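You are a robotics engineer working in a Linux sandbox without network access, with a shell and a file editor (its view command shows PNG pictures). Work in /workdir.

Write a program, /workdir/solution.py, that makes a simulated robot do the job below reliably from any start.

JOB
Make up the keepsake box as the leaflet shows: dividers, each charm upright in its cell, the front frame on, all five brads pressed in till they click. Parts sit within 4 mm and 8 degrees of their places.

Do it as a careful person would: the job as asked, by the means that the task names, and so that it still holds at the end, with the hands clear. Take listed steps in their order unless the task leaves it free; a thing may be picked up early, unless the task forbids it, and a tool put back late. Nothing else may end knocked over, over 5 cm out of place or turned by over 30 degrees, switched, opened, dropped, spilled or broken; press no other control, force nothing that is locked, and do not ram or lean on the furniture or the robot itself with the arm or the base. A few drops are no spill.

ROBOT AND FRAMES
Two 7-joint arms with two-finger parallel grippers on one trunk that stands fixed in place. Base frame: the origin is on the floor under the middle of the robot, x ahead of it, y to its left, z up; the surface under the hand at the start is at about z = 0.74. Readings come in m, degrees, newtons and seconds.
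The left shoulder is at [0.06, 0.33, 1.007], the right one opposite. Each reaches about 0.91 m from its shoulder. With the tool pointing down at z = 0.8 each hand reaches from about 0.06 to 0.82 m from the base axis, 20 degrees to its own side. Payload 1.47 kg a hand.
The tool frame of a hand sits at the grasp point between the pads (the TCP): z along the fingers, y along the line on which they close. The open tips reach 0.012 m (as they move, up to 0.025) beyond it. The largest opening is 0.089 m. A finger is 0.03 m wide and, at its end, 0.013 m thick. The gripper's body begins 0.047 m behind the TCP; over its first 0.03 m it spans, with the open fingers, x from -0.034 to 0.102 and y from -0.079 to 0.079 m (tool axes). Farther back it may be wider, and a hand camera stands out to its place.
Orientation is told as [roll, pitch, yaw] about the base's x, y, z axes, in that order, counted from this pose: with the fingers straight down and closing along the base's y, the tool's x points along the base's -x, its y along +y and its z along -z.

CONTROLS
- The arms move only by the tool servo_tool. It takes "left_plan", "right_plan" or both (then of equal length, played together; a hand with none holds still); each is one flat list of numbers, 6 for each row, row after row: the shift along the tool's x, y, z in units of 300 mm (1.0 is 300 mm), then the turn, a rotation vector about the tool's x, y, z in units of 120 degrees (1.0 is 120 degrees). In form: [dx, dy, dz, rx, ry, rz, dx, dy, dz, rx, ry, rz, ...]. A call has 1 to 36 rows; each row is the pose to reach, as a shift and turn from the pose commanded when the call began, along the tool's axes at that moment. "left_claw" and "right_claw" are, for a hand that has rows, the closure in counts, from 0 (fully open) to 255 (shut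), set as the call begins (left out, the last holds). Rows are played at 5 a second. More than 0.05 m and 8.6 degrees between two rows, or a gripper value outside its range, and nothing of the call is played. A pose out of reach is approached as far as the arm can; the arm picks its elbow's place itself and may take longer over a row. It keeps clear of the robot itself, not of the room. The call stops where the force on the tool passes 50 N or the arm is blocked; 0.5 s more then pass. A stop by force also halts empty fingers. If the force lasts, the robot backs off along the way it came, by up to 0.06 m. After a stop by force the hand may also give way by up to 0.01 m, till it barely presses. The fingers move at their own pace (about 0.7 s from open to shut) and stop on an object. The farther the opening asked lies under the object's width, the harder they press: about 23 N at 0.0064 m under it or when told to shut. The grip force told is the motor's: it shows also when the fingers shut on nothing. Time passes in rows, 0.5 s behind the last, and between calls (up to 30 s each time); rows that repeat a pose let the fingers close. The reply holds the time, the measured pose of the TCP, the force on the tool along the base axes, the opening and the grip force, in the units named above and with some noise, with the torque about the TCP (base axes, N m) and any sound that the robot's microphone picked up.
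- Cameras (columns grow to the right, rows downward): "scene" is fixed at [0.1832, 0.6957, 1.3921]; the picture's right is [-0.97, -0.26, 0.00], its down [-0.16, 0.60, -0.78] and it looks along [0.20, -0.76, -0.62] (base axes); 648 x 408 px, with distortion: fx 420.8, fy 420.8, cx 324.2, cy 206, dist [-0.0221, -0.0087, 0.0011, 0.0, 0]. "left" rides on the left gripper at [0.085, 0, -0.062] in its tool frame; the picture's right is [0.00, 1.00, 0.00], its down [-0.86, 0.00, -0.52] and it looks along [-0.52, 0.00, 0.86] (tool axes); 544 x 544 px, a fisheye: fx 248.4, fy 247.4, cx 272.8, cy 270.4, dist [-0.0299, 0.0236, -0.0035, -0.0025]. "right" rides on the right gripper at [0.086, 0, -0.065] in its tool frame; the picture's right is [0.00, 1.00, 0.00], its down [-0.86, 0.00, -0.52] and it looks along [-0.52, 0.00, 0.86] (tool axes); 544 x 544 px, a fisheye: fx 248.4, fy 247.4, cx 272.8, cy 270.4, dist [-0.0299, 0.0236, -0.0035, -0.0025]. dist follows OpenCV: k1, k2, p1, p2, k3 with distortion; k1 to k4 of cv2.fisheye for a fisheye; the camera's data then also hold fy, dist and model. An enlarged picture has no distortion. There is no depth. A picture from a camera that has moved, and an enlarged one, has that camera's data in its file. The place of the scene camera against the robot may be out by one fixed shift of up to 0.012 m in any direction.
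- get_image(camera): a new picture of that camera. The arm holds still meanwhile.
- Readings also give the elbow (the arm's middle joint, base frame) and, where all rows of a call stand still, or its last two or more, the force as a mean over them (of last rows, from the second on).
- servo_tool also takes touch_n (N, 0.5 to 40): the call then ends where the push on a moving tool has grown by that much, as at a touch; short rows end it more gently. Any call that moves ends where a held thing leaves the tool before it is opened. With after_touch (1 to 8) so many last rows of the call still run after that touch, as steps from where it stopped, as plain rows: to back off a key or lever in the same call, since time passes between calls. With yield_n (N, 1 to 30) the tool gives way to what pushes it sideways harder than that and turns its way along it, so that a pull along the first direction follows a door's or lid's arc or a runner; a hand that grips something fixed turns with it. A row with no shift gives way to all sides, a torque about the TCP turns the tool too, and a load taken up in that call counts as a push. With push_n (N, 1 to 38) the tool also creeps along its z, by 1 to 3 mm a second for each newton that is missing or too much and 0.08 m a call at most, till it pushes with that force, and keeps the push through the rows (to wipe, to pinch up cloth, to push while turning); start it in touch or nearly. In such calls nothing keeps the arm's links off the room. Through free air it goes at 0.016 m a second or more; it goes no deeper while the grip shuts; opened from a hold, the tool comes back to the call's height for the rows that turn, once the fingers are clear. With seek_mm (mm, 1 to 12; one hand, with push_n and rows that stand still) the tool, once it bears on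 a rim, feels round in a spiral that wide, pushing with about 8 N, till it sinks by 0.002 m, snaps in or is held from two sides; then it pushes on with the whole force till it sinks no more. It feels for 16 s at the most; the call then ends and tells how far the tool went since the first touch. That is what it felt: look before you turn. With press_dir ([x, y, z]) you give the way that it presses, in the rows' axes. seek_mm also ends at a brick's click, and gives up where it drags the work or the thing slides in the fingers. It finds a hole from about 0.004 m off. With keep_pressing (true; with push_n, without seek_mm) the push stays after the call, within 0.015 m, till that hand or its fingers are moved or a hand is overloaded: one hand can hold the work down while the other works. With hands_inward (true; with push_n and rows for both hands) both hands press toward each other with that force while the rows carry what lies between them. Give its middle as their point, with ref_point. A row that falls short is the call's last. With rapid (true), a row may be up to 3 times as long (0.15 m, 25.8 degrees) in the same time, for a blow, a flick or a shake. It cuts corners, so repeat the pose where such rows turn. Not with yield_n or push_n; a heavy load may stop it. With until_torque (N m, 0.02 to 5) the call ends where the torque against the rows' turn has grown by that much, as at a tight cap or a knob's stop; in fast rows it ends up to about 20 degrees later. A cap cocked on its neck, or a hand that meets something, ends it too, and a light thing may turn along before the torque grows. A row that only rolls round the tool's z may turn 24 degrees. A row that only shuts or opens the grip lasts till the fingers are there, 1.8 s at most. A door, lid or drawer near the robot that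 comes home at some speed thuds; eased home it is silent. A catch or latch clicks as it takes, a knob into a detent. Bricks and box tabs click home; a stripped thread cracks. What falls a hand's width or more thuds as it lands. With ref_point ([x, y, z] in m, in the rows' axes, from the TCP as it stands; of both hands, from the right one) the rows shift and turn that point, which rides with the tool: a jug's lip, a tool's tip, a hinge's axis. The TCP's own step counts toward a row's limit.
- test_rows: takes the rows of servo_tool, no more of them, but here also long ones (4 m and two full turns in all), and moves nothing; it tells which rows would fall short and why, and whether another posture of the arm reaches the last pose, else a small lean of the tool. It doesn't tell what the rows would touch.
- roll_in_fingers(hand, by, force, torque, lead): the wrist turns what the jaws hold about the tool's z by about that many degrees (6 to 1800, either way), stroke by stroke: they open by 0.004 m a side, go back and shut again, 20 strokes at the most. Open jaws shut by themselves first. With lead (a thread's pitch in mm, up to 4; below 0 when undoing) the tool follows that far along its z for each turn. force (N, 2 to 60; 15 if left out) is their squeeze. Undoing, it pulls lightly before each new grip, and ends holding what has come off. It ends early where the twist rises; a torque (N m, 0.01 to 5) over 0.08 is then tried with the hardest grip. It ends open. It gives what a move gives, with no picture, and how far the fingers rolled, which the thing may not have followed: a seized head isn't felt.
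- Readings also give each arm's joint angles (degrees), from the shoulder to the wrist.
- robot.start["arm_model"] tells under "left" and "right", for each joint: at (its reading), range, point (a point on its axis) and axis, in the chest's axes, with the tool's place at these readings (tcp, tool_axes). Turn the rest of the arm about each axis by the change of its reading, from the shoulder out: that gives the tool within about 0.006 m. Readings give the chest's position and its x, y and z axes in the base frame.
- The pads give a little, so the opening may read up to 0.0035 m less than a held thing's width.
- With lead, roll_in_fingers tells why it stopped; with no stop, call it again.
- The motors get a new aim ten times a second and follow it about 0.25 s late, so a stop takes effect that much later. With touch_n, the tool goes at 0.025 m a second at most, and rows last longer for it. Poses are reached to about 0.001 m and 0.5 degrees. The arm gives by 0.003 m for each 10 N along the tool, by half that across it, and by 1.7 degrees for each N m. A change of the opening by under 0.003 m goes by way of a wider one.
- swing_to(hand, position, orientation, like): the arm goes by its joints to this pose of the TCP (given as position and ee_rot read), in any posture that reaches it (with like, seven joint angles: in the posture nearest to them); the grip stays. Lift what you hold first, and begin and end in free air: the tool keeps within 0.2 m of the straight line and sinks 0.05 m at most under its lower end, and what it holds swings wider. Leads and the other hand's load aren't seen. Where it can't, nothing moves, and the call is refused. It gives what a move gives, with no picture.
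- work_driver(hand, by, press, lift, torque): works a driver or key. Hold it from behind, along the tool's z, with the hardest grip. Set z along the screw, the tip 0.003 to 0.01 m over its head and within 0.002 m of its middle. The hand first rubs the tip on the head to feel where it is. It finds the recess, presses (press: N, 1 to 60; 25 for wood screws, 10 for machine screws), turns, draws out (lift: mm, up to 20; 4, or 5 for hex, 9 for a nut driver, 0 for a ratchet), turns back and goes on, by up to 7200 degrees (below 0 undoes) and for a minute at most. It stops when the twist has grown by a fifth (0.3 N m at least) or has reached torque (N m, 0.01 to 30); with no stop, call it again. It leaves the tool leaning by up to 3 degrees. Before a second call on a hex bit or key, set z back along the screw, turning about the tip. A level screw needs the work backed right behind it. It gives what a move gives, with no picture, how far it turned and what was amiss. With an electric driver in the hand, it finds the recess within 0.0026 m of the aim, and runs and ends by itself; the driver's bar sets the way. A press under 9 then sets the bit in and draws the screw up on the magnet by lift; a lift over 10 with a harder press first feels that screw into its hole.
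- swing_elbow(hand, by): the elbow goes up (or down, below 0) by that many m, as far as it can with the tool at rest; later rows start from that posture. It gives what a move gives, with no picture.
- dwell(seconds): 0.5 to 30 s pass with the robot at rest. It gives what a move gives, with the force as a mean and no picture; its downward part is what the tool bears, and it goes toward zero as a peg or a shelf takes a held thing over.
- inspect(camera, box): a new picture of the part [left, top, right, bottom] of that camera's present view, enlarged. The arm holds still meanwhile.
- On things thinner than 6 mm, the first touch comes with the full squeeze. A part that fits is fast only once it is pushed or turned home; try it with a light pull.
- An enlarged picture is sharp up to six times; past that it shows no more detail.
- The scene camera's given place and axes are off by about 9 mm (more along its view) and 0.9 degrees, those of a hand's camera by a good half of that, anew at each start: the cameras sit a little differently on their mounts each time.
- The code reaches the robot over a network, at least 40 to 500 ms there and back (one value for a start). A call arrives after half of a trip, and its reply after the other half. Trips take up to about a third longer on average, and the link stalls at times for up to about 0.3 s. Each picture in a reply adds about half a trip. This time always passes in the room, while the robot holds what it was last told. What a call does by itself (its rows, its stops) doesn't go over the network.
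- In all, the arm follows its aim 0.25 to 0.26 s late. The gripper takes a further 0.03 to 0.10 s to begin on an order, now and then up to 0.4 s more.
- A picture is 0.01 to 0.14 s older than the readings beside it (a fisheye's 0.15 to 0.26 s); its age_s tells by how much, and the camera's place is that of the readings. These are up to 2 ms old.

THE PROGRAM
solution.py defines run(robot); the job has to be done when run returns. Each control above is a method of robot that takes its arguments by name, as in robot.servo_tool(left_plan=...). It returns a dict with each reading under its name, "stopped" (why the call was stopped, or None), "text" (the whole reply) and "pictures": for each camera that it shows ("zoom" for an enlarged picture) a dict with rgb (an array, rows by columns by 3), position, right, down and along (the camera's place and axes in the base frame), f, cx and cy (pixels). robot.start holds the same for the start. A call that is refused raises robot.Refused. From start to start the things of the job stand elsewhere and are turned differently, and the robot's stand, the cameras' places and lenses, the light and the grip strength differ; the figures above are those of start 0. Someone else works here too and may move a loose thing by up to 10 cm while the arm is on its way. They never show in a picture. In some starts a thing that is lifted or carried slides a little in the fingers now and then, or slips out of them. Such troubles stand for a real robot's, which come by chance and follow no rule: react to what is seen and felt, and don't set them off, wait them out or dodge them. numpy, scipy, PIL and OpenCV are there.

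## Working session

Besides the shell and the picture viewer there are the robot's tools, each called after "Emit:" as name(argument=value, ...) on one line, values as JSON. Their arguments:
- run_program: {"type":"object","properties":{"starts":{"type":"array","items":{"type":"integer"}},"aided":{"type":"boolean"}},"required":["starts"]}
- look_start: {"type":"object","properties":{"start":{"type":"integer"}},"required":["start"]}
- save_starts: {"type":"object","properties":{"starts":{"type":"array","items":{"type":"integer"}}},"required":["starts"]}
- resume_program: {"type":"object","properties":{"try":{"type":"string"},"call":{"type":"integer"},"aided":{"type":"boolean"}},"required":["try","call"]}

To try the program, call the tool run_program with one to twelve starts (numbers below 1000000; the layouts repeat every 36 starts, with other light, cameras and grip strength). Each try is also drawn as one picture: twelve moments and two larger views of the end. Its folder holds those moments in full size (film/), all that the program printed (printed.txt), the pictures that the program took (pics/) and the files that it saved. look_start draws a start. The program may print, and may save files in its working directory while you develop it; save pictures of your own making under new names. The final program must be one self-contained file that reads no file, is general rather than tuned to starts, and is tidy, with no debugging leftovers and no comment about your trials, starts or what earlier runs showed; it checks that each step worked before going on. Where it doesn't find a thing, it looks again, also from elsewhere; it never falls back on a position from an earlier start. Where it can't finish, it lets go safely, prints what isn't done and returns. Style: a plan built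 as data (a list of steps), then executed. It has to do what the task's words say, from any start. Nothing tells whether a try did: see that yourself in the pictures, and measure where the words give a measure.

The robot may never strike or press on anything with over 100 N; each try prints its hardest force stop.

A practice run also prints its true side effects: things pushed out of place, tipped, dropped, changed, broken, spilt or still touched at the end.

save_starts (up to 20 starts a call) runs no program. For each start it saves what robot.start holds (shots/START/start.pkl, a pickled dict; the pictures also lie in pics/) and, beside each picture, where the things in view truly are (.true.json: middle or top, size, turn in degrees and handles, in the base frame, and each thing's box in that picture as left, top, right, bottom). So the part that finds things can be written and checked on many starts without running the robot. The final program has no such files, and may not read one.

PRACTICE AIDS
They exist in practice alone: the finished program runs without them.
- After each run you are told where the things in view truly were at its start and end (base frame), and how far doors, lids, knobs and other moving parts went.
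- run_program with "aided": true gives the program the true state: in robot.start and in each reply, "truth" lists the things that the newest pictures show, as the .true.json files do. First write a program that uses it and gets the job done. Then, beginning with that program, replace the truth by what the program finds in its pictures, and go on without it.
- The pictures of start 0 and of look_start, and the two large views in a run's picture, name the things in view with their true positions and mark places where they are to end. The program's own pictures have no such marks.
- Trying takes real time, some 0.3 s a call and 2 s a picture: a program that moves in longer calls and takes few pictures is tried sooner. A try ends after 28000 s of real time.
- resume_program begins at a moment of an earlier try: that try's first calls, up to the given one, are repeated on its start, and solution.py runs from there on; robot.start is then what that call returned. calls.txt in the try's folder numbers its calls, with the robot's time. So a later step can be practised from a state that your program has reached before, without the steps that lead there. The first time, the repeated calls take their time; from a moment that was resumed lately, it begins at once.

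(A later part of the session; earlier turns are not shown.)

```bash
cd /workdir; cat src/c_arm.py src/d_hand.py
```

```text
# --------------------------------------------------------------------------------------------------------------- arms

TOOL_DOWN = np.diag([-1.0, 1.0, -1.0, 1.0])
CAMERA = np.array([0.085, 0.0, -0.062])
CAMERA_AIM = unit([-0.36, 0.0, 0.93])
WIDEST, PICK_PLAY, PUT_PLAY = 89 * MM, 12 * MM, 5 * MM
OPENINGS = np.array([0.0, 7.7, 18.7, 32.8, 46.9, 68.2, 88.8]) * MM
CLAW_COUNTS = np.array([251, 230, 200, 160, 120, 60, 0])
TIP_REACH = np.array([25.0, 25.2, 25.3, 24.7, 23.4, 19.4, 12.2]) * MM


def tip_reach(opening):
    """How far the fingertips reach beyond the TCP."""
    return float(np.interp(opening, OPENINGS, TIP_REACH))


def hand_blocks(opening):
    """The fingers, their links and the gripper's body, in the tool frame."""
    inner, tip = opening / 2 / MM, tip_reach(opening) / MM
    blocks = [block((-34, 34), (-60, 60), (-150, -47))]
    for side in (-1, 1):
        blocks.append(block((-15, 15), (side * inner, side * (inner + 13)), (tip - 40, tip)))
        blocks.append(block((-19, 19), (side * inner, side * (inner + 35)), (-70, tip - 36)))
    return blocks


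def finger_balls(width, play=0.0):
    """Small balls (x, y, z, radius in the tool frame) on the room that the fingers sweep as they open by the play."""
    inner, outer, tip = width / 2 / MM, (width + play) / 2 / MM + 13, tip_reach(width) / MM
    return np.array([(x, side * y, tip - z, 0.5) for side in (-1, 1) for x in np.linspace(-14.5, 14.5, 7)
                     for y in np.linspace(inner + 0.5, outer - 0.5, 4) for z in (0.5, 8, 17, 28)
                     if z < 1 or abs(x) > 14 or y > outer - 1]) * MM


def body_balls(width):
    """Balls that enclose the fingers' links, the gripper's body, its camera and the wrist."""
    inner, tip = width / 2 / MM, tip_reach(width) / MM
    balls = [(0, 0, -z, 50) for z in (100, 150, 200, 250)]
    balls += [(85, 0, -64, 24), (62, 0, -95, 22), (40, 0, -125, 22), (-50, 0, -135, 30)]
    for side in (-1, 1):
        balls += [(0, side * (inner + 15), tip - 52, 20), (0, side * 48, -78, 32)]
    return np.array(balls) * MM


def clearance(tools, balls, obstacles, enough=0.03):
    """For each tool pose, how far the balls that ride on it keep from the obstacles, as far as that is under enough."""
    tools = np.asarray(tools).reshape(-1, 4, 4)
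    middle = (balls[:, :3].min(axis=0) + balls[:, :3].max(axis=0)) / 2
    reach = (np.linalg.norm(balls[:, :3] - middle, axis=1) + balls[:, 3]).max()
    middles = tools[:, :3, :3] @ middle + tools[:, :3, 3]
    centres = np.vstack([balls[:, :3].T, np.ones(len(balls))]).astype(np.float32)
    least = np.full(len(tools), enough)
    for obstacle in obstacles:
        near = (obstacle.distance(middles) < reach + least) & (least > -5 * MM)
        if near.any():
            local = (inverse(obstacle.pose) @ tools[near])[:, :3].transpose(1, 0, 2).astype(np.float32) @ centres
            least[near] = np.minimum(least[near], (obstacle.distance_within(local) - balls[:, 3]).min(axis=1))
    return least


class Kinematics:
    """An arm's joints, for many postures at once."""

    def __init__(self, model, chest):
        self.zero, self.limits = np.radians(model["at"]), np.radians(model["range"])
        self.points = apply(chest, model["point"])
        self.axes = unit(model["axis"]) @ chest[:3, :3].T
        self.tool = chest @ pose(model["tcp"], Rotation.from_matrix(np.array(model["tool_axes"]).T).as_matrix())
        self.shoulder = self.points[0]
        self.screws = np.zeros((7, 4, 4))
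        self.screws[:, :3, :3] = np.cross(np.eye(3), self.axes[:, None])
        self.screws[:, :3, 3] = np.cross(self.points, self.axes)

    def forward(self, joints):
        """The tool's poses, and each joint's point and axis."""
        angles = (joints - self.zero)[..., None, None]
        chain = np.eye(4) + np.sin(angles) * self.screws + (1 - np.cos(angles)) * (self.screws @ self.screws)
        for joint in range(1, 7):
            chain[:, joint] = chain[:, joint - 1] @ chain[:, joint]
        points, axes = ((chain[..., :3, :3] @ vectors[..., None])[..., 0] for vectors in (self.points, self.axes))
        return chain[:, -1] @ self.tool, points + chain[..., :3, 3], axes

    def solve(self, targets):
        """Elbow-up postures for the tool poses, and how many degrees each keeps from a limit (below 0: no reach)."""
        targets = np.asarray(targets)
        wrist = targets[:, :3, 3] - 0.25 * targets[:, :3, 2] - self.shoulder
        joints = np.tile(np.radians([0.0, 10, 0, 115, 0, 55, 0]), (len(targets), 1))
        joints[:, 0] = np.arctan2(wrist[:, 1], wrist[:, 0]) * self.axes[0, 2]
        tool, _, axes = self.forward(joints)
        joints[:, 6] = np.arctan2((np.cross(tool[:, :3, 0], targets[:, :3, 0]) * axes[:, 6]).sum(axis=1),
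                                  (tool[:, :3, 0] * targets[:, :3, 0]).sum(axis=1))
        ease = np.array([1, 1, 0.05, 1, 0.5, 1, 1])
        short = np.ones(len(targets), bool)
        for _ in range(16):
            tool, points, axes = self.forward(joints[short])
            twist = np.cross(tool[:, :3, :3], targets[short, :3, :3], axis=1).sum(axis=2) / 2
            error = np.concatenate([targets[short, :3, 3] - tool[:, :3, 3], 0.3 * twist], axis=1)
            slopes = np.concatenate([np.cross(axes, tool[:, None, :3, 3] - points), 0.3 * axes], axis=2)
            weighted = slopes * ease[:, None]
            system = weighted.transpose(0, 2, 1) @ slopes + 2e-4 * np.eye(6)
            step = (weighted @ np.linalg.solve(system, error[..., None]))[..., 0]
            joints[short] += step * np.minimum(1, 0.35 / np.maximum(np.abs(step).max(axis=1, keepdims=True), 1e-9))
            short[short] = np.linalg.norm(error, axis=1) > 0.5 * MM
            if not short.any():
                break
        joints[:, 6] = (joints[:, 6] + np.pi) % (2 * np.pi) - np.pi
        room = np.degrees(np.minimum(joints - self.limits[:, 0], self.limits[:, 1] - joints))
        room[:, 3] = np.minimum(room[:, 3], np.degrees(joints[:, 3]) - 35)
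        room[:, 4] = 80 - np.degrees(np.abs(joints[:, 4]))
        return joints, np.where(short, -1.0, room.min(axis=1))


class Hand:
    """One arm with its gripper and camera. All hands share one dict of the newest readings."""

    def __init__(self, robot, name, readings):
        self.robot, self.name, self.readings = robot, name, readings
        chest = pose(readings["chest position"], Rotation.from_matrix(np.array(readings["chest axes"]).T).as_matrix())
        self.arm = Kinematics(readings["arm_model"][name], chest)
        self.lens = readings["pictures"][name]
        axes = Rotation.from_matrix(np.array([self.lens[axis] for axis in ("right", "down", "along")]).T).as_matrix()
        self.mount = inverse(self.tool) @ pose(self.lens["position"], axes)
        self.white = np.full(3, 200.0)
        self.aim = self.tool
        self.claw = 0
        self.load = None

    def read(self, what):
        return self.readings[f"{self.name}_{what}"]

    @property
    def tool(self):
        return pose(self.read("position")) @ turn("xyz", self.read("ee_rot")) @ TOOL_DOWN

    @property
    def joints(self):
        return np.radians(self.read("joint angles"))

    @property
    def opening(self):
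        return self.read("width")

    def balls(self):
        """Balls in the tool frame that stand for the hand, at its present and its ordered opening, and for its load."""
        ordered = np.interp(self.claw, CLAW_COUNTS[::-1], OPENINGS[::-1]) if self.load is None else self.opening
        groups = [balls(width) for width in {self.opening, ordered} for balls in (finger_balls, body_balls)]
        if self.load is not None:
            shape, held = self.load
            groups.append(np.column_stack([apply(held, shape.outline), np.zeros(len(shape.outline))]))
        return np.concatenate(groups)

    def call(self, control, **arguments):
        try:
            reply = getattr(self.robot, control)(**arguments)
        except self.robot.Refused as refusal:
            raise Trouble(f"{control} was refused: {refusal}") from None
        self.readings.update(reply)
        return reply

    def play(self, poses, **options):
        """Goes through the poses, a row for each. Gives the last reply; its "stopped" tells of a stop."""
        for first in range(0, len(poses), 36):
            plan = []
            for target in poses[first:first + 36]:
                step = inverse(self.aim) @ target
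                plan += [*(step[:3, 3] / 0.3), *(Rotation.from_matrix(step[:3, :3]).as_rotvec(degrees=True) / 120)]
            reply = self.call("servo_tool", **{f"{self.name}_plan": [float(value) for value in plan],
                                               f"{self.name}_claw": self.claw}, **options)
            self.aim = self._commanded(poses[first:first + 36], reply["stopped"], "push_n" in options)
            if reply["stopped"]:
                break
        return reply

    def _commanded(self, poses, stopped, pushed):
        """The pose that the controller holds after a call, from which the next rows count."""
        aim, tool = poses[-1].copy(), self.tool
        if stopped and "measured" in stopped:
            aim = tool
        elif stopped:
            stretch = [between(a, b, share) for a, b in zip([self.aim, *poses], poses) for share in np.linspace(0, 1, 21)]
            aim = min(stretch, key=lambda option: np.linalg.norm(option[:3, 3] - tool[:3, 3]))
        elif pushed:
            aim[2, 3] = tool[2, 3]
        distance, angle = gap(aim, tool)
        return aim if distance < 6 * MM and angle < 2.5 else tool

    def rows_to(self, target, pace=0.03, start=None):
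        start = self.aim if start is None else start
        distance, angle = gap(start, target)
        count = int(max(1, np.ceil(distance / pace), np.ceil(angle / 7)))
        return [between(start, target, (row + 1) / count) for row in range(count)]

    def glide(self, target, pace=0.03, **options):
        """Goes to the pose on a straight line, by the pace each row."""
        return self.play(self.rows_to(target, pace) + [target], **options)

    def swing(self, target, joints):
        angles = Rotation.from_matrix((target @ TOOL_DOWN)[:3, :3]).as_euler("xyz", degrees=True)
        reply = self.call("swing_to", hand=self.name, position=target[:3, 3].tolist(), orientation=angles.tolist(),
                          like=np.degrees(joints).tolist())
        self.aim = self.tool if reply["stopped"] else target
        return reply

    def set_opening(self, opening):
        """Sets the opening that the fingers take with the next rows."""
        self.claw = 255 if opening <= 0 else int(round(np.interp(opening, OPENINGS, CLAW_COUNTS)))

    def grip(self, opening, rows=3):
        self.set_opening(opening)
        return self.play([self.aim] * rows)

    def view_of(self, picture):
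        tool = self.tool
        return View(picture, tool, self.mount, self.white, [solid.moved(tool) for solid in hand_blocks(self.opening)])

    def look(self):
        return self.view_of(self.call("get_image", camera=self.name)["pictures"][self.name])

    def look_closely(self, points):
        """An enlarged picture of the part of the view that holds the points."""
        wide = self.view_of(self.lens)
        pixels = wide.project(points)
        low, high = pixels.min(axis=0), pixels.max(axis=0)
        half = np.clip((high - low).max() / 2 + 8, 45, 170)
        middle = np.clip((low + high) / 2, half + 20, wide.size - half - 20)
        box = [int(value) for value in (*(middle - half), *(middle + half))]
        return self.view_of(self.call("inspect", camera=self.name, box=box)["pictures"]["zoom"])
```

```bash
cd /workdir; cat src/e_shapes.py src/f1_vision.py
```

```text
# ------------------------------------------------------------------------------------------------------------- shapes

class Solid:
    """A convex body, given by its corners."""

    def __init__(self, corners):
        self.corners = np.array(corners, float)
        self.hull = ConvexHull(self.corners)
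        self.planes = np.unique(np.round(self.hull.equations, 6), axis=0)
        low, high = self.corners.min(axis=0), self.corners.max(axis=0)
        self.block = Block(pose((low + high) / 2), (high - low) / 2)

    def depth(self, points):
        """How deep the points lie inside; below 0 outside."""
        return -(points @ self.planes[:, :3].T + self.planes[:, 3]).max(axis=-1)

    def hides(self, points, eye):
        outside = points @ self.planes[:, :3].T + self.planes[:, 3]
        closing = (points - eye) @ self.planes[:, :3].T
        share = outside / np.where(np.abs(closing) < 1e-12, 1e-12, closing)
        enter = np.where(closing > 0, share, 0).max(axis=-1)
        return np.maximum(enter, 0) < np.where(closing < 0, share, 1).min(axis=-1)

    def edges(self, spacing):
        """Samples along the edges: the point, the edge's direction and the normals of the two faces that meet."""
        hull, samples = self.hull, []
        for face, others in enumerate(hull.neighbors):
            for other in others[others > face]:
                first, second = hull.equations[[face, other], :3]
                if first @ second < 0.9999:
                    start, end = hull.points[np.intersect1d(hull.simplices[face], hull.simplices[other])]
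                    count = int(np.ceil(np.linalg.norm(end - start) / spacing))
                    samples += [(start + (end - start) * (index + 0.5) / count, unit(end - start), first, second)
                                for index in range(count)]
        return np.array(samples)


def cuboid(x, y, z):
    return Solid(block(x, y, z).corners())


def lathe(profile, centre=(0, 0), sides=24):
    """A round body from (radius, height) pairs in millimetres."""
    angles = np.arange(sides) * 2 * np.pi / sides
    return Solid(np.array([(centre[0] + radius * np.cos(angle), centre[1] + radius * np.sin(angle), height)
                           for radius, height in profile for angle in angles]) * MM)


def ring(outer, inner, z):
    """Four bars round a window; the half sizes and heights are in millimetres."""
    (x, y), (u, v) = outer, inner
    return [cuboid((side * u, side * x), (-y, y), z) for side in (-1, 1)] + [
        cuboid((-u, u), (side * v, side * y), z) for side in (-1, 1)]


class Pinch:
    """The ways to hold a part by one pair of faces: tool poses in its frame, by attitude and by spot on the pads.

    The faces are given by their middle, the way across them (degrees from y), their distance and their size, in
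    millimetres. A hold has to cover the least share of what the best one covers."""

    def __init__(self, middle, across, width, size, tilts, least, cost=0.0, clear_of=()):
        self.width = width * MM
        spots = np.array([(x, 0, z) for x in np.linspace(-0.5, 0.5, 9) * size[0]
                          for z in np.linspace(-0.5, 0.5, 21) * size[1]]) * MM
        offsets = np.array([shift(aside * MM, 0, depth * MM) for aside in (0, -5, 5, -10, 10)
                            for depth in np.arange(1.5 - size[1] / 2, size[1] / 2 + 5, 1.5)])
        tips = np.array([turn("y", tilt) @ TOOL_DOWN @ turn("z", flip) for tilt in tilts for flip in (0, 180)])
        tips = tips[:, None] @ offsets
        on_pad = (spots - tips[:, :, None, :3, 3]) @ tips[:, :, :3, :3]
        share = ((np.abs(on_pad[..., 0]) < 13.5 * MM) & (on_pad[..., 2] < -0.5 * MM)).mean(axis=-1)
        share /= share.max()
        self.tools = pose(np.array(middle) * MM) @ turn("z", across) @ tips @ shift(z=-tip_reach(self.width))
        room = clearance(self.tools, finger_balls(self.width, PICK_PLAY), [solid.block for solid in clear_of])
        excess = 15 * np.abs(offsets[:, 0, 3]) + 100 * np.maximum(offsets[:, 2, 3] - size[1] / 2 * MM, 0)
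        self.costs = np.where((share >= least) & (room.reshape(share.shape) > 1 * MM),
                              cost + 1.5 * (1 - share) + excess, np.inf)


@dataclass
class Shape:
    """What a kind of part looks like and how it is handled."""
    solids: list
    pinches: list = ()
    turns: int = 1                  # it looks the same after so many even turns about its z
    rests: list = (np.eye(4),)      # the attitudes in which it lies still
    drop: float = 0.0               # how far above its place it may be let go
    wobble: float = 15.0            # how far it may lean, in degrees, where it lies on an edge
    trimmings: list = ()            # further solids, which only hide things
    likeness_turns: int = 2
    holes: np.ndarray = field(default_factory=lambda: np.zeros((0, 3)))
    hole_radius: float = 0.0

    def __post_init__(self):
        self.corners = np.concatenate([solid.corners for solid in self.solids])
        self.middle = (self.corners.min(axis=0) + self.corners.max(axis=0)) / 2
        self.radius = np.linalg.norm(self.corners - self.middle, axis=1).max()
        self.spins = np.array([turn("z", 360 * index / self.turns) for index in range(self.turns)])
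        edges = []
        for solid in self.solids:
            samples = solid.edges(max(1.2 * MM, self.radius / 35))
            point, _, first, second = samples.transpose(1, 0, 2)
            probes = point + 0.1 * MM * np.array([first - second, second - first, first + second])
            buried = [(other.depth(probes) > 0).any(axis=0) for other in self.solids if other is not solid]
            edges.append(samples[~np.any(buried, axis=0)] if buried else samples)
        self.edges = np.concatenate(edges)
        self.outline = np.concatenate([self.edges[::max(1, len(self.edges) // 100), 0],
                                       self.corners[ConvexHull(self.corners).vertices]])

    def blocks(self, place):
        return [solid.block.moved(place) for solid in self.solids]

    def resting(self, attitude, point):
        """The pose in which the part has this attitude and lies on a level support, its middle over the point."""
        corners = apply(attitude, self.corners)
        return pose(point - [*apply(attitude, self.middle)[:2], corners[:, 2].min()]) @ attitude


# ------------------------------------------------------------------------------------------------------------ the kit

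BOX_TOP, BOX_FLOOR, FRAME_SEAT, FRAME_TOP = 21 * MM, 5 * MM, 17 * MM, 33 * MM
BOX_HALF = np.array([89, 101]) * MM
CELL_PITCH = np.array([49, 57]) * MM
HOLES = np.array([(82, 0), (82, 94), (82, -94), (-82, 94), (-82, -94)]) * MM
BOX_HOLES = np.column_stack([HOLES, np.full(5, BOX_TOP)])


def box_shape():
    solids = ring(BOX_HALF / MM, (75, 87), (0, 21)) + ring((75, 87), (71, 83), (0, 19))
    return Shape(solids + [cuboid((-71, 71), (-83, 83), (0, 5))], holes=BOX_HOLES, hole_radius=2.3 * MM)


def divider_shape(length, notch, whole, notched, across):
    """A strip on edge: whole over one range of heights, notched over the other. It lies along x, turned by across."""
    stretches = [(-length / 2, -notch - 3), (3 - notch, notch - 3), (notch + 3, length / 2)]
    bars = [cuboid((-length / 2, length / 2), (-2.5, 2.5), whole)] + [cuboid(x, (-2.5, 2.5), notched) for x in stretches]
    pinch = Pinch((0, 0, 9), across, 5, (30, 10), range(-30, 31, 10), least=0.6)
    flat = turn("z", across) @ turn("x", 90)
    return Shape([Solid(apply(turn("z", across), bar.corners)) for bar in bars], [pinch], turns=2,
                 rests=[np.eye(4), flat @ turn("z", -across)], drop=2 * MM)


def charm_shape():
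    plate, stem = cuboid((-21, 21), (-25, 25), (0, 3)), cuboid((-14, 14), (-14, 14), (3, 24))
    tilts = (0, -10, 10, -20, 20, -30, 30, -40, 40, -50, 50, -65, 65, -80, 80)
    pinches = [Pinch((0, 0, 13.5), across, 28, (28, 21), tilts, least=0.22, clear_of=[plate]) for across in (0, 90)]
    pinches += [Pinch((0, 0, 1.5), across, width, (30, 3), (120, 135, 150, 180, 210, 225, 240), least=0.4, cost=2)
                for across, width in ((0, 50), (90, 42))]
    sides = [turn(axis, sign * angle) for axis, angle in (("y", 108), ("x", 118)) for sign in (-1, 1)]
    return Shape([plate, stem], pinches, rests=[np.eye(4), *sides, turn("x", 180)], drop=6 * MM,
                 trimmings=[lathe([(12, 24), (12, 26)], sides=8)])


def frame_shape():
    solids = ring((93.8, 105.8), (70, 82), (4, 16)) + ring((93.8, 105.8), (89.8, 101.8), (0, 4))
    middles = [((side * 81.9, along, 10), 90) for side in (-1, 1) for along in (-28.5, 28.5)]
    middles += [((along, side * 93.9, 10), 0) for side in (-1, 1) for along in (-24.5, 24.5)]
    pinches = [Pinch(middle, across, 23.8, (30, 12), range(-30, 31, 15), least=0.5) for middle, across in middles]
    return Shape(solids, pinches, drop=6 * MM, holes=np.column_stack([HOLES, np.full(5, 16 * MM)]), hole_radius=3 * MM)


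BRAD_TILTS = (-10, -5, 5, 10, *range(-105, 106, 15))


def brad_shape(head, pinches, turns):
    pin = lathe([(2, 0), (2, -18), (1, -20)], sides=12)
    pinches = [*pinches, Pinch((0, 0, -12), 0, 4, (1, 14), range(120, 241, 15), least=0.6, cost=1.5, clear_of=head)]
    return Shape([*head, pin], pinches, turns, rests=[np.eye(4), turn("y", 180), turn("y", 90)], drop=6 * MM, likeness_turns=turns)


def brass_shape():
    head = lathe([(9, 0), (9, 8), (5, 10.2), (0, 11)])
    return brad_shape([head], [Pinch((0, 0, 4.5), 0, 18, (3, 9), BRAD_TILTS, least=0.55)], turns=24)


def flower_shape():
    petals = [lathe([(4.8, 0), (4.8, 8.3), (3.8, 9.5)], apply(turn("z", angle), (8.2, 0, 0))[:2], sides=12)
              for angle in range(0, 360, 60)]
    return brad_shape([*petals, lathe([(8.5, 0.3), (8.5, 9), (3.5, 11)], sides=12)], [Pinch((0, 0, 4.5), 0, 23.8, (9, 9), BRAD_TILTS, least=0.5),
                               Pinch((0, 0, 4.5), 90, 26, (3, 9), BRAD_TILTS, least=0.6, cost=0.8)], turns=6)


BOX, CHARM, FRAME, BRASS, FLOWER = box_shape(), charm_shape(), frame_shape(), brass_shape(), flower_shape()
LONG = divider_shape(173, 28.5, whole=(0, 7), notched=(7, 14), across=90)
SHORT = divider_shape(149, 24.5, whole=(7, 14), notched=(0, 7), across=0)
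STRIP = Shape([cuboid((-12, 12), (-106, 106), (0, 22))], turns=2, wobble=0)


# ------------------------------------------------------------------------------------------------------------- seeing

def brightness(rgb):
    return np.log(rgb.astype(np.float32).mean(axis=-1) + 6)


def spot_box(view, height):
    """The rough pose of the box, whose pale rim stands out from the mat on all four sides."""
    chart = Chart(shift(view.eye[0] + 0.1, view.eye[1], height + BOX_TOP), 0.42, 2.5 * MM)
    image = chart.draw(view, brightness(view.rgb))
    seen = view.shows(chart.points).astype(np.float32)
    half = np.round(BOX_HALF / chart.step).astype(int)
    best = (-np.inf, None)
    for angle in range(-90, 90, 3):
        spin = cv2.getRotationMatrix2D(tuple(map(float, chart.reach[::-1])), -angle, 1)
        turned, valid = (cv2.warpAffine(layer, spin, chart.shape[::-1]) for layer in (image, seen))
        score = 0
        for axis in (0, 1):
            size = (3, half[1 - axis] * 2 // 3)[::1 if axis else -1]
            bands, whole = cv2.blur(turned, size), cv2.blur(valid, size) > 0.8
            for side, along in itertools.product((-1, 1), (-2, 0, 2)):
                def band(layer, outward):
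                    return np.roll(layer, (side * (half[axis] + outward), along * half[1 - axis] // 3), (axis, 1 - axis))
                step = np.clip(band(bands, -3) - band(bands, 3), -0.3, 0.3)
                score = score + step * (band(whole, -3) & band(whole, 3))
        cell = np.unravel_index(score.argmax(), score.shape)
        if score[cell] > best[0]:
            offset = (chart.reach - cell) * chart.step
            best = (score[cell], chart.plane @ turn("z", angle) @ shift(*offset, -BOX_TOP))
    return best[1], best[0]


def hole_centre(view, plane, radius):
    """The pixel of the middle of a dark hole near the plane's origin, or None."""
    chart = Chart(plane, radius + 4 * MM, 0.2 * MM)
    if not view.shows(chart.points[::10, ::10]).all():
        return None
    image = chart.draw(view).mean(axis=-1)
    cells = np.stack(np.indices(chart.shape), axis=-1)
    middle = chart.reach.astype(float)
    for _ in range(5):
        distance = np.linalg.norm(cells - middle, axis=-1) * chart.step
        wood = np.median(image[(distance > radius + 1.2 * MM) & (distance < radius + 2.4 * MM)])
        dark = np.percentile(image[distance < radius], 30)
        if dark > 0.8 * wood:
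            return None
        weight = np.clip(((wood - image) / (wood - dark) - 0.25) / 0.4, 0, 1) * (distance < radius + 1.4 * MM)
        middle = (weight[..., None] * cells).sum(axis=(0, 1)) / weight.sum()
    found_radius = np.sqrt(weight.sum() / np.pi) * chart.step
    return view.project(chart.point(middle)) if 0.7 * radius < found_radius < 1.4 * radius else None


def spot_holes(view, guess, holes, radius, slack):
    """Finds a pattern of holes up to the slack from where the guess puts it. Gives {index: pixel}."""
    plane = guess @ shift(z=holes[0, 2])
    chart = Chart(plane, np.abs(holes[:, :2]).max() * 1.2 + slack + 0.01, 0.6 * MM)
    image = chart.draw(view, brightness(view.rgb))
    size = 2 * int(radius / chart.step * 1.7) + 1
    closed = cv2.morphologyEx(image, cv2.MORPH_CLOSE, cv2.getStructuringElement(cv2.MORPH_ELLIPSE, (size, size)))
    spots = cv2.GaussianBlur(np.minimum(closed - image, 0.6), (0, 0), radius / chart.step * 0.6)
    spots = np.maximum(spots - cv2.blur(spots, (2 * size, 2 * size)), 0) * view.shows(chart.points)
    loose = cv2.dilate(spots, np.ones((3, 3), np.uint8))
    span = int(slack / chart.step)
    give = min(1.0, slack / 0.02)
    best = (-1, None)
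    for scale, angle in itertools.product(1 + give * np.linspace(-0.09, 0.09, 13), give * np.linspace(-6, 6, 13)):
        cells = np.round(chart.reach - scale * apply(turn("z", angle), holes)[:, :2] / chart.step).astype(int)
        total = sum(np.sqrt(loose[row - span:row + span + 1, column - span:column + span + 1]) for row, column in cells)
        offset = np.unravel_index(total.argmax(), total.shape)
        if total[offset] > best[0]:
            best = (total[offset], cells + offset - span)
    found = {index: hole_centre(view, pose(chart.point(cell), plane[:3, :3]), radius) for index, cell in enumerate(best[1])}
    return {index: pixel for index, pixel in found.items() if pixel is not None}


def fit_holes(sightings, guess, holes, doubt, mounted=False):
    """The pose of a pattern of holes from (view, {index: pixel}) pairs; with mounted, the camera's mount as well.

    Gives the pose, the mount and the typical misfit in metres."""
    first_mount = sightings[0][0].mount
    doubt = np.array([*doubt, *([0.012] * 3 + [0.02] * 3 if mounted else [])])

    def misfit(change):
        points = apply(guess @ nudge(change[:6] * doubt[:6]), holes)
        errors = []
        for view, found in sightings:
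            if mounted:
                view.remount(first_mount @ nudge(change[6:] * doubt[6:]))
            for index, pixel in found.items():
                metres_a_pixel = np.linalg.norm(points[index] - view.eye) / view.focal[0]
                errors += list((view.project(points[index]) - pixel) * metres_a_pixel / (0.15 * MM))
        return np.array([*errors, *change])

    rough = least_squares(misfit, np.zeros(len(doubt))).x
    change = least_squares(misfit, rough, loss="cauchy", f_scale=3).x
    errors = misfit(change)[:-len(doubt)]
    return guess @ nudge(change[:6] * doubt[:6]), sightings[0][0].mount, np.percentile(np.abs(errors), 75) * 0.15 * MM
```

```bash
cd /workdir; cat src/f2_parts.py src/f3_kinds.py
```

```text
BEVEL = 0.18 * MM
SURE, LIKELY = 0.8, 0.56


@dataclass(frozen=True)
class Colour:
    """Ranges of hue (degrees), of its depth and of brightness, in the terms of tones()."""
    hue: float
    spread: float
    depth: tuple
    light: tuple = (-4, 1)

    def likeness(self, tone):
        light, red, green = np.moveaxis(tone, -1, 0)
        depth = np.hypot(red, green)
        astray = np.abs((np.degrees(np.arctan2(green, red)) - self.hue + 180) % 360 - 180)
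        slopes = ((self.spread - astray) / (0.7 * self.spread), (depth - self.depth[0]) / (0.3 * self.depth[0]),
                  (self.depth[1] - depth) / 0.1, np.minimum(light - self.light[0], self.light[1] - light) / 0.3)
        return np.prod([np.clip(0.5 + slope, 0, 1) for slope in slopes], axis=0)


def likeness(colours, tone):
    return np.max([colour.likeness(tone) for colour in colours], axis=0)


@dataclass(eq=False)
class Kind:
    """A kind of part: its shape, the colours that it is known by and its lesser ones."""
    name: str
    shape: Shape
    colours: list
    lesser: list = field(default_factory=list)
    icon: np.ndarray = None


@dataclass
class Fit:
    """A part's pose, and the share of its edges that the pictures bear out."""
    place: np.ndarray
    agreement: float


def shadow(shape, place, eye, chart):
    """The cells of a chart that the part covers, as seen from the eye."""
    cover = np.zeros(chart.shape, np.uint8)
    eye = apply(inverse(chart.plane), eye)
    for solid in shape.solids:
        rays = apply(inverse(chart.plane) @ place, solid.corners) - eye
        cells = chart.reach - (eye - rays * eye[2] / rays[:, 2:])[:, :2] / chart.step
        cv2.fillConvexPoly(cover, cv2.convexHull(np.round(16 * cells[:, ::-1]).astype(np.int32)), 1, shift=4)
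    return cover


def matches(shape, colours, rest, views, point, reach, known):
    """Slides the part's outline, lying in that way and turned all round, over its colours in the views.

    Known are (shape, pose) pairs whose colour does not count. Gives the chart of the places within reach of the
    point, the poses tried at the point, and a map of scores for each of them."""
    step = max(0.6 * MM, shape.radius / 50, reach / 90)
    band = int(np.ceil(max(4 * MM, shape.radius / 12) / step))
    yaws = np.arange(0, 360 / (shape.likeness_turns if rest[2, 2] ** 2 > 0.9 else 1), min(15, 0.35 / shape.radius))
    places = [shape.resting(turn("z", yaw) @ rest, point) for yaw in yaws]
    plane = shift(*point[:2], apply(places[0], shape.corners)[:, 2].mean())
    patch, middles = Chart(plane, 1.35 * shape.radius + band * step, step), Chart(plane, reach, step)
    chart = Chart(plane, (patch.reach + middles.reach) * step, step)
    scores = np.zeros((len(places), *middles.shape))
    for view in views:
        image = (likeness(colours, tones(chart.draw(view), view.white)) * view.shows(chart.points)).astype(np.float32)
        for other, place in known:
            image *= 1 - cv2.dilate(shadow(other, place, view.eye, chart), np.ones((3, 3), np.uint8))
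        for score, place in zip(scores, places):
            cover = shadow(shape, place, view.eye, patch)
            model = 1.7 * cover - 0.7 * cv2.dilate(cover, np.ones((2 * band + 1,) * 2, np.uint8))
            score += cv2.matchTemplate(image, model.astype(np.float32), cv2.TM_CCORR) / max(cover.sum(), 1) / len(views)
    return middles, places, scores


def candidate(kind, view, point, reach, known, tried):
    """The score and the middle of the likeliest thing of this kind within reach, away from the tried points."""
    middles, _, scores = matches(kind.shape, kind.colours, kind.shape.rests[0], [view], point, reach, known)
    scores = scores.max(axis=0)
    for spot in tried:
        scores *= np.linalg.norm((middles.points - spot)[..., :2], axis=-1) > 0.015 + kind.shape.radius / 8
    return scores.max(), middles.point(np.unravel_index(scores.argmax(), scores.shape))


def edge_marks(kind, view, place, reach):
    """Looks across each edge that the view should show, as far as the reach, for the nearest step in colour.

    Gives the edge points, the directions across them, how far along those the steps lie and how clear they are."""
    shape, eye = kind.shape, apply(inverse(place), view.eye)
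    point, along, first, second = shape.edges.transpose(1, 0, 2)
    sight = unit(eye - point)
    facing = np.sort([(first * sight).sum(axis=1), (second * sight).sum(axis=1)], axis=0)
    rim = (facing[0] < 0) & (facing[1] > 0)
    crease = (facing[0] > 0.12) & ((first * second).sum(axis=1) < 0.5)
    chosen = np.flatnonzero((rim | crease) & (np.abs((along * sight).sum(axis=1)) < 0.93))
    lifted = point[chosen] + 0.2 * MM * (first + second)[chosen]
    hidden = np.any([solid.hides(lifted, eye) for solid in [*shape.solids, *shape.trimmings]], axis=0)
    chosen = chosen[~hidden & view.shows(apply(place, lifted))]
    across = unit(np.cross(along[chosen], sight[chosen]))
    across *= np.where((across * (first + second)[chosen]).sum(axis=1, keepdims=True) < 0, -1, 1)
    points, across, along = apply(place, point[chosen]), across @ place[:3, :3].T, along[chosen] @ place[:3, :3].T
    if not len(points):
        return points, across, np.zeros(0), np.zeros(0)
    step = max(reach / 12, 0.6 * view.grain(points))
    offsets = np.arange(-17, 18) * step
    probes = points[:, None] + offsets[:, None] * across[:, None]
    rgb = sum(view.sample(view.project(probes + aside * along[:, None])) / 3 for aside in (-0.5 * MM, 0, 0.5 * MM))
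    tone = tones(rgb, view.white)
    rise = tone[:, 4:] + tone[:, 3:-1] - tone[:, 1:-3] - tone[:, :-4]
    steep = np.linalg.norm(rise * (0.5, 1.2, 1.2), axis=-1)[:, 1:-1]
    like = likeness(kind.colours + kind.lesser, tone)
    within, beyond, offsets = like[:, :-6], like[:, 6:], offsets[3:-3]
    clear = np.tanh(steep / 0.15) * (0.2 + 0.8 * within) * np.where(rim[chosen, None], 1 - 0.5 * beyond, 0.2 + 0.8 * beyond)
    peaks = (steep[:, 1:-1] >= steep[:, :-2]) & (steep[:, 1:-1] > steep[:, 2:])
    merit = clear[:, 1:-1] * peaks * np.exp(-(offsets[1:-1] / reach) ** 2)
    rows, best = np.arange(len(points)), merit.argmax(axis=1) + 1
    before, at, after = (steep[rows, best + side] for side in (-1, 0, 1))
    finer = np.clip(0.5 * (after - before) / np.maximum(2 * at - before - after, 1e-6), -0.5, 0.5)
    return points, across, offsets[best] + finer * step + BEVEL * rim[chosen], clear[rows, best] * (merit.max(axis=1) > 0)


def fit_edges(kind, views, guess, shifts, turns, reaches=(5, 3.5, 2.5, 1.6, 1, 1), axes=np.eye(3)):
    """Moves the guess till the part's edges lie on those in the views.

    The guess is in doubt by the shifts (millimetres) and turns (degrees), along the given axes or else the base's."""
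    place = guess
    doubt = np.concatenate([np.broadcast_to(shifts, 3) * MM, np.radians(np.broadcast_to(turns, 3))])
    prior = np.kron(np.eye(2), axes.T) / doubt[:, None]
    for reach in np.array(reaches) * MM:
        middle = apply(place, kind.shape.middle)
        points, across, offsets, clear = (np.concatenate(part) for part in zip(*(
            edge_marks(kind, view, place, reach) for view in views)))
        slopes = np.hstack([across, np.cross(points - middle, across)])
        moved = np.array([*(middle - apply(guess, kind.shape.middle)),
                          *Rotation.from_matrix(place[:3, :3] @ guess[:3, :3].T).as_rotvec()])
        change, misses = np.zeros(6), offsets
        for tolerance in (reach, reach / 2, reach / 4):
            weights = clear / (1 + (misses / tolerance) ** 2) ** 2 / (1.5 * reach) ** 2
            change = np.linalg.solve(slopes.T * weights @ slopes + prior.T @ prior,
                                     slopes.T * weights @ offsets - prior.T @ prior @ moved)
            misses = offsets - slopes @ change
        place = pose(middle) @ nudge(change) @ pose(-middle) @ place
    agreement = np.minimum(clear / 0.4, 1) * np.exp(-(misses / (0.6 * MM)) ** 2)
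    return Fit(place, agreement.sum() / max(len(agreement), 20))


def icon_likeness(kind, view, place):
    """How like its icon the top of a charm looks, from -1 to 1; nan if the view does not show it."""
    chart = Chart(place @ shift(z=25.5 * MM), 15.5 * MM, 0.25 * MM)
    if apply(inverse(place), view.eye)[2] < 0.06 or view.shows(chart.points[::6, ::6]).mean() < 0.9:
        return np.nan
    image = cv2.blur(chart.draw(view).mean(axis=-1), (8, 8))
    return max(np.corrcoef(image[row:row + 104:8, column:column + 104:8].ravel(), kind.icon.ravel())[0, 1]
               for row in range(6, 23, 2) for column in range(6, 23, 2))


def holes_likeness(kind, view, place):
    """The share of the part's holes that show where they should; nan if the view does not hold them all."""
    shape = kind.shape
    if not view.shows(apply(place, shape.holes * (1.1, 1.1, 1))).all():
        return np.nan
    return np.mean([hole_centre(view, place @ pose(hole), shape.hole_radius) is not None for hole in shape.holes])


def right_way_round(kind, views, fit):
    """Gives a fit the half turn that its icon or its holes may call for. If neither way suits them, it is void."""
    measure = icon_likeness if kind.icon is not None else holes_likeness
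    options = [fit.place, fit.place @ turn("z", 180)]
    scores = np.array([[measure(kind, view, place) for place in options] for view in views])
    scores = scores[np.isfinite(scores).all(axis=1)]
    if not len(scores):
        return fit
    scores = scores.mean(axis=0)
    return Fit(options[scores.argmax()], fit.agreement * (scores.max() > 0.55))


def colour_share(kind, view, place):
    """How much of the part's outline in the view has the colours that it is known by."""
    shape = kind.shape
    chart = Chart(pose(apply(place, shape.middle), view.pose[:3, :3]), 1.3 * shape.radius, shape.radius / 40)
    inside = (shadow(shape, place, view.eye, chart) > 0) & view.shows(chart.points)
    return likeness(kind.colours, tones(chart.draw(view), view.white))[inside].sum() / max(inside.sum(), 1)


def height_over(ground, points):
    """How far the lowest of the points is above the level blocks under them. A pin may stick in a narrow block."""
    least = np.inf
    for solid in ground:
        local = (points - solid.pose[:3, 3]) @ solid.pose[:3, :3]
        heights = local[(np.abs(local[:, :2]) < solid.half[:2]).all(axis=1), 2] - solid.half[2]
        if solid.pose[2, 2] > 0.999:
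            least = min([least, *(heights if solid.half[:2].min() > 0.05 else heights[heights > -4 * MM])])
    return least


def refine(kind, views, guess, ground):
    """Fits a part from a guess. Unless the views clearly say otherwise, it keeps its lean and lies on the ground."""
    shape = kind.shape
    fit = fit_edges(kind, views, guess, 10, (0.1, 0.1, 17))
    options = [(0.05, fit), (0, fit_edges(kind, views, fit.place, 10, (*[shape.wobble + 0.1] * 2, 17), (3.5, 2.5, 1.6, 1, 1)))]
    height = height_over(ground, apply(fit.place, shape.outline))
    if abs(height) < 12 * MM:
        middle = apply(fit.place, shape.middle)
        sight = middle - views[-1].eye
        lowered = pose(-height * sight / sight[2]) @ fit.place
        options.append((0.1, fit_edges(kind, views, lowered, (5, 5, 0.3), (0.1, 0.1, 6), (2.5, 1.6, 1, 1))))
    fit = max(options, key=lambda option: option[0] + option[1].agreement)[1]
    height = height_over(ground, apply(fit.place, shape.outline))
    if not -6 * MM < height < 20 * MM or max(colour_share(kind, view, fit.place) for view in views) < 0.2:
        return Fit(fit.place, 0.0)
    return right_way_round(kind, views, fit) if kind.icon is not None or len(shape.holes) else fit


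def guesses(kind, views, point, reach, ground, known):
    """Poses that a part within reach of the point may have, the usual ones first."""
    shape = kind.shape
    around = Chart(pose((*point[:2], 1)), reach, reach / 2).points.reshape(-1, 3)
    floors = {round(1 - height_over(ground, spot[None]), 3) for spot in around} - {-np.inf}
    for rest in shape.rests:
        found = []
        for floor in floors:
            middles, places, scores = matches(shape, kind.colours + kind.lesser, rest, views,
                                              np.array([*point[:2], floor]), reach, known)
            for place, score in zip(places, scores):
                cell = np.unravel_index(score.argmax(), score.shape)
                found.append((score.max(), pose(middles.point(cell) - middles.plane[:3, 3]) @ place))
        distinct = []
        for score, place in sorted(found, key=lambda option: -option[0]):
            apart = [gap(place, other) for other in distinct]
            if score > 0.15 and len(distinct) < 4 and all(distance > 12 * MM or angle > 20 for distance, angle in apart):
                distinct.append(place)
                yield place
        for place, way in itertools.product(distinct[:2], range(0, 360, 90) if rest is shape.rests[0] else ()):
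            middle = apply(place, shape.middle)
            yield pose(middle) @ turn("z", way) @ turn("y", shape.wobble) @ turn("z", -way) @ pose(-middle) @ place


def locate(kind, views, point, reach, ground, known=(), hints=()):
    """The best fit for a part that lies within reach of the point; hints are poses to try first."""
    best = Fit(np.eye(4), 0.0)
    views = [view.behind([solid for solid in ground if solid.distance(point) < 0.05 + kind.shape.radius]) for view in views]
    for guess in itertools.chain(hints, guesses(kind, views, point, reach, ground, known)):
        fit = refine(kind, views, guess, ground)
        if fit.agreement > best.agreement + 0.02:
            best = fit
        if best.agreement > SURE:
            break
    return best


WALNUT, GOLD = Colour(36, 9, (0.22, 0.63), (-4, -0.72)), Colour(47, 6.5, (0.54, 2))
GLARE = Colour(57, 9, (0.25, 2), (-0.3, 1))
LONG_DIVIDER, SHORT_DIVIDER = Kind("long divider", LONG, [WALNUT]), Kind("short divider", SHORT, [WALNUT])
FRONT_FRAME = Kind("front frame", FRAME, [Colour(24, 9, (0.16, 0.55))])
BRAD_STRIP = Kind("brad strip", STRIP, [Colour(38, 5.5, (0.26, 0.54))])
BRASS_BRAD = Kind("brass brad", BRASS, [GOLD, GLARE])
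FLOWER_BRAD = Kind("flower brad", FLOWER, [Colour(0, 13, (0.3, 2))], [GOLD, GLARE])
ICONS = """
|             |   .:+*+:.   |             |   :...:     |             |     :+.     |     +:+.    |     ...     |             |
|   .     .   |  .+#####+.  |             |   ++:++.    | .*#*.  +#*: |    .+*+     |    + : +    |     . .     |  .....      |
|     . ..    |  +*******+  |             |  .+***+.    |.####* *####:|   .+###+    |    .: .:    |  .  . .. .  | .+***+..... |
|    : + :.   | .*********. |         ++*.|  .+****.    |+#####*#####*|  .+#####+   |     .*:     |    .: :.    |:**********+:|
|   .  .  .   | .*********. |:*+.    +#**:|  .+****.    |+###########*|  :*******.  |      *      |   . + * ..  |+***********+|
|     :*:  .  | .****#****. | :###**###*  |   :***+.    |.###########:|  +#######:  |      *      |...:++*++:...|+****##*#***+|
|.:+:.*#*.:+:.| .*#######*. |  :##:**+#:  |   :****::.  | :#########* |  :*******:  |      +      |.    *#*    .|+****#*+*#**+|
|  .  :*:     |  :*#####*:  |   :##++##   |  .*******:  |  :#######*  |  :+******:  |      +      |...:++*++:...|+******+*#**+|
|   .  .  .   |   :*###*:.  |    .*###:   |  :******#:  |   :#####+   |  +*##**#*:  |      +      |  .. * + .   |+****#***#**+|
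|   .: + :    |   .++:++.   |      ..     |  :******#:  |    :###+    |  +*##**#*:  |      +      |    .: :.    |+*****###***+|
|    .. .     |    :++*:    |             |  .*****##:  |     :#+     |  :*******:  |     .*      |  . .. .  .  |:***********+|
|   .     .   |    .***.    |             |  .+*****+.  |      +      | .+*****#*:  |     *#      |     . .     | ............|
|             |    .+*+.    |             |   .+**+:.   |             | .********+  |     :+      |     ...     |             |
"""
WHITE, BLACK = 1, -1


def charm(index, name, colour, ink):
    icon = np.array([[" .:+*#".index(mark) for mark in line.split("|")[index + 1]] for line in ICONS.strip().splitlines()])
    either_way_up = np.array_equal(icon, icon[::-1, ::-1])
    return Kind(f"{name} charm", replace(CHARM, turns=2) if either_way_up else CHARM, [colour], icon=ink * icon)


CHARMS = [charm(index, *looks) for index, looks in enumerate([
    ("snowflake", Colour(-140, 18, (0.22, 2)), WHITE), ("balloon", Colour(49, 8, (0.5, 2)), BLACK),
    ("bird", Colour(100, 26, (0.18, 2)), WHITE), ("cat", Colour(-16, 16, (0.17, 0.5)), BLACK),
    ("heart", Colour(3, 11, (0.42, 2)), WHITE), ("birdcage", Colour(44, 11, (0.125, 0.34)), BLACK),
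    ("key", Colour(179, 20, (0.2, 2)), WHITE), ("flower", Colour(-76, 32, (0.15, 2)), WHITE),
    ("camera", Colour(30, 7.5, (0.57, 2)), BLACK)])]
```

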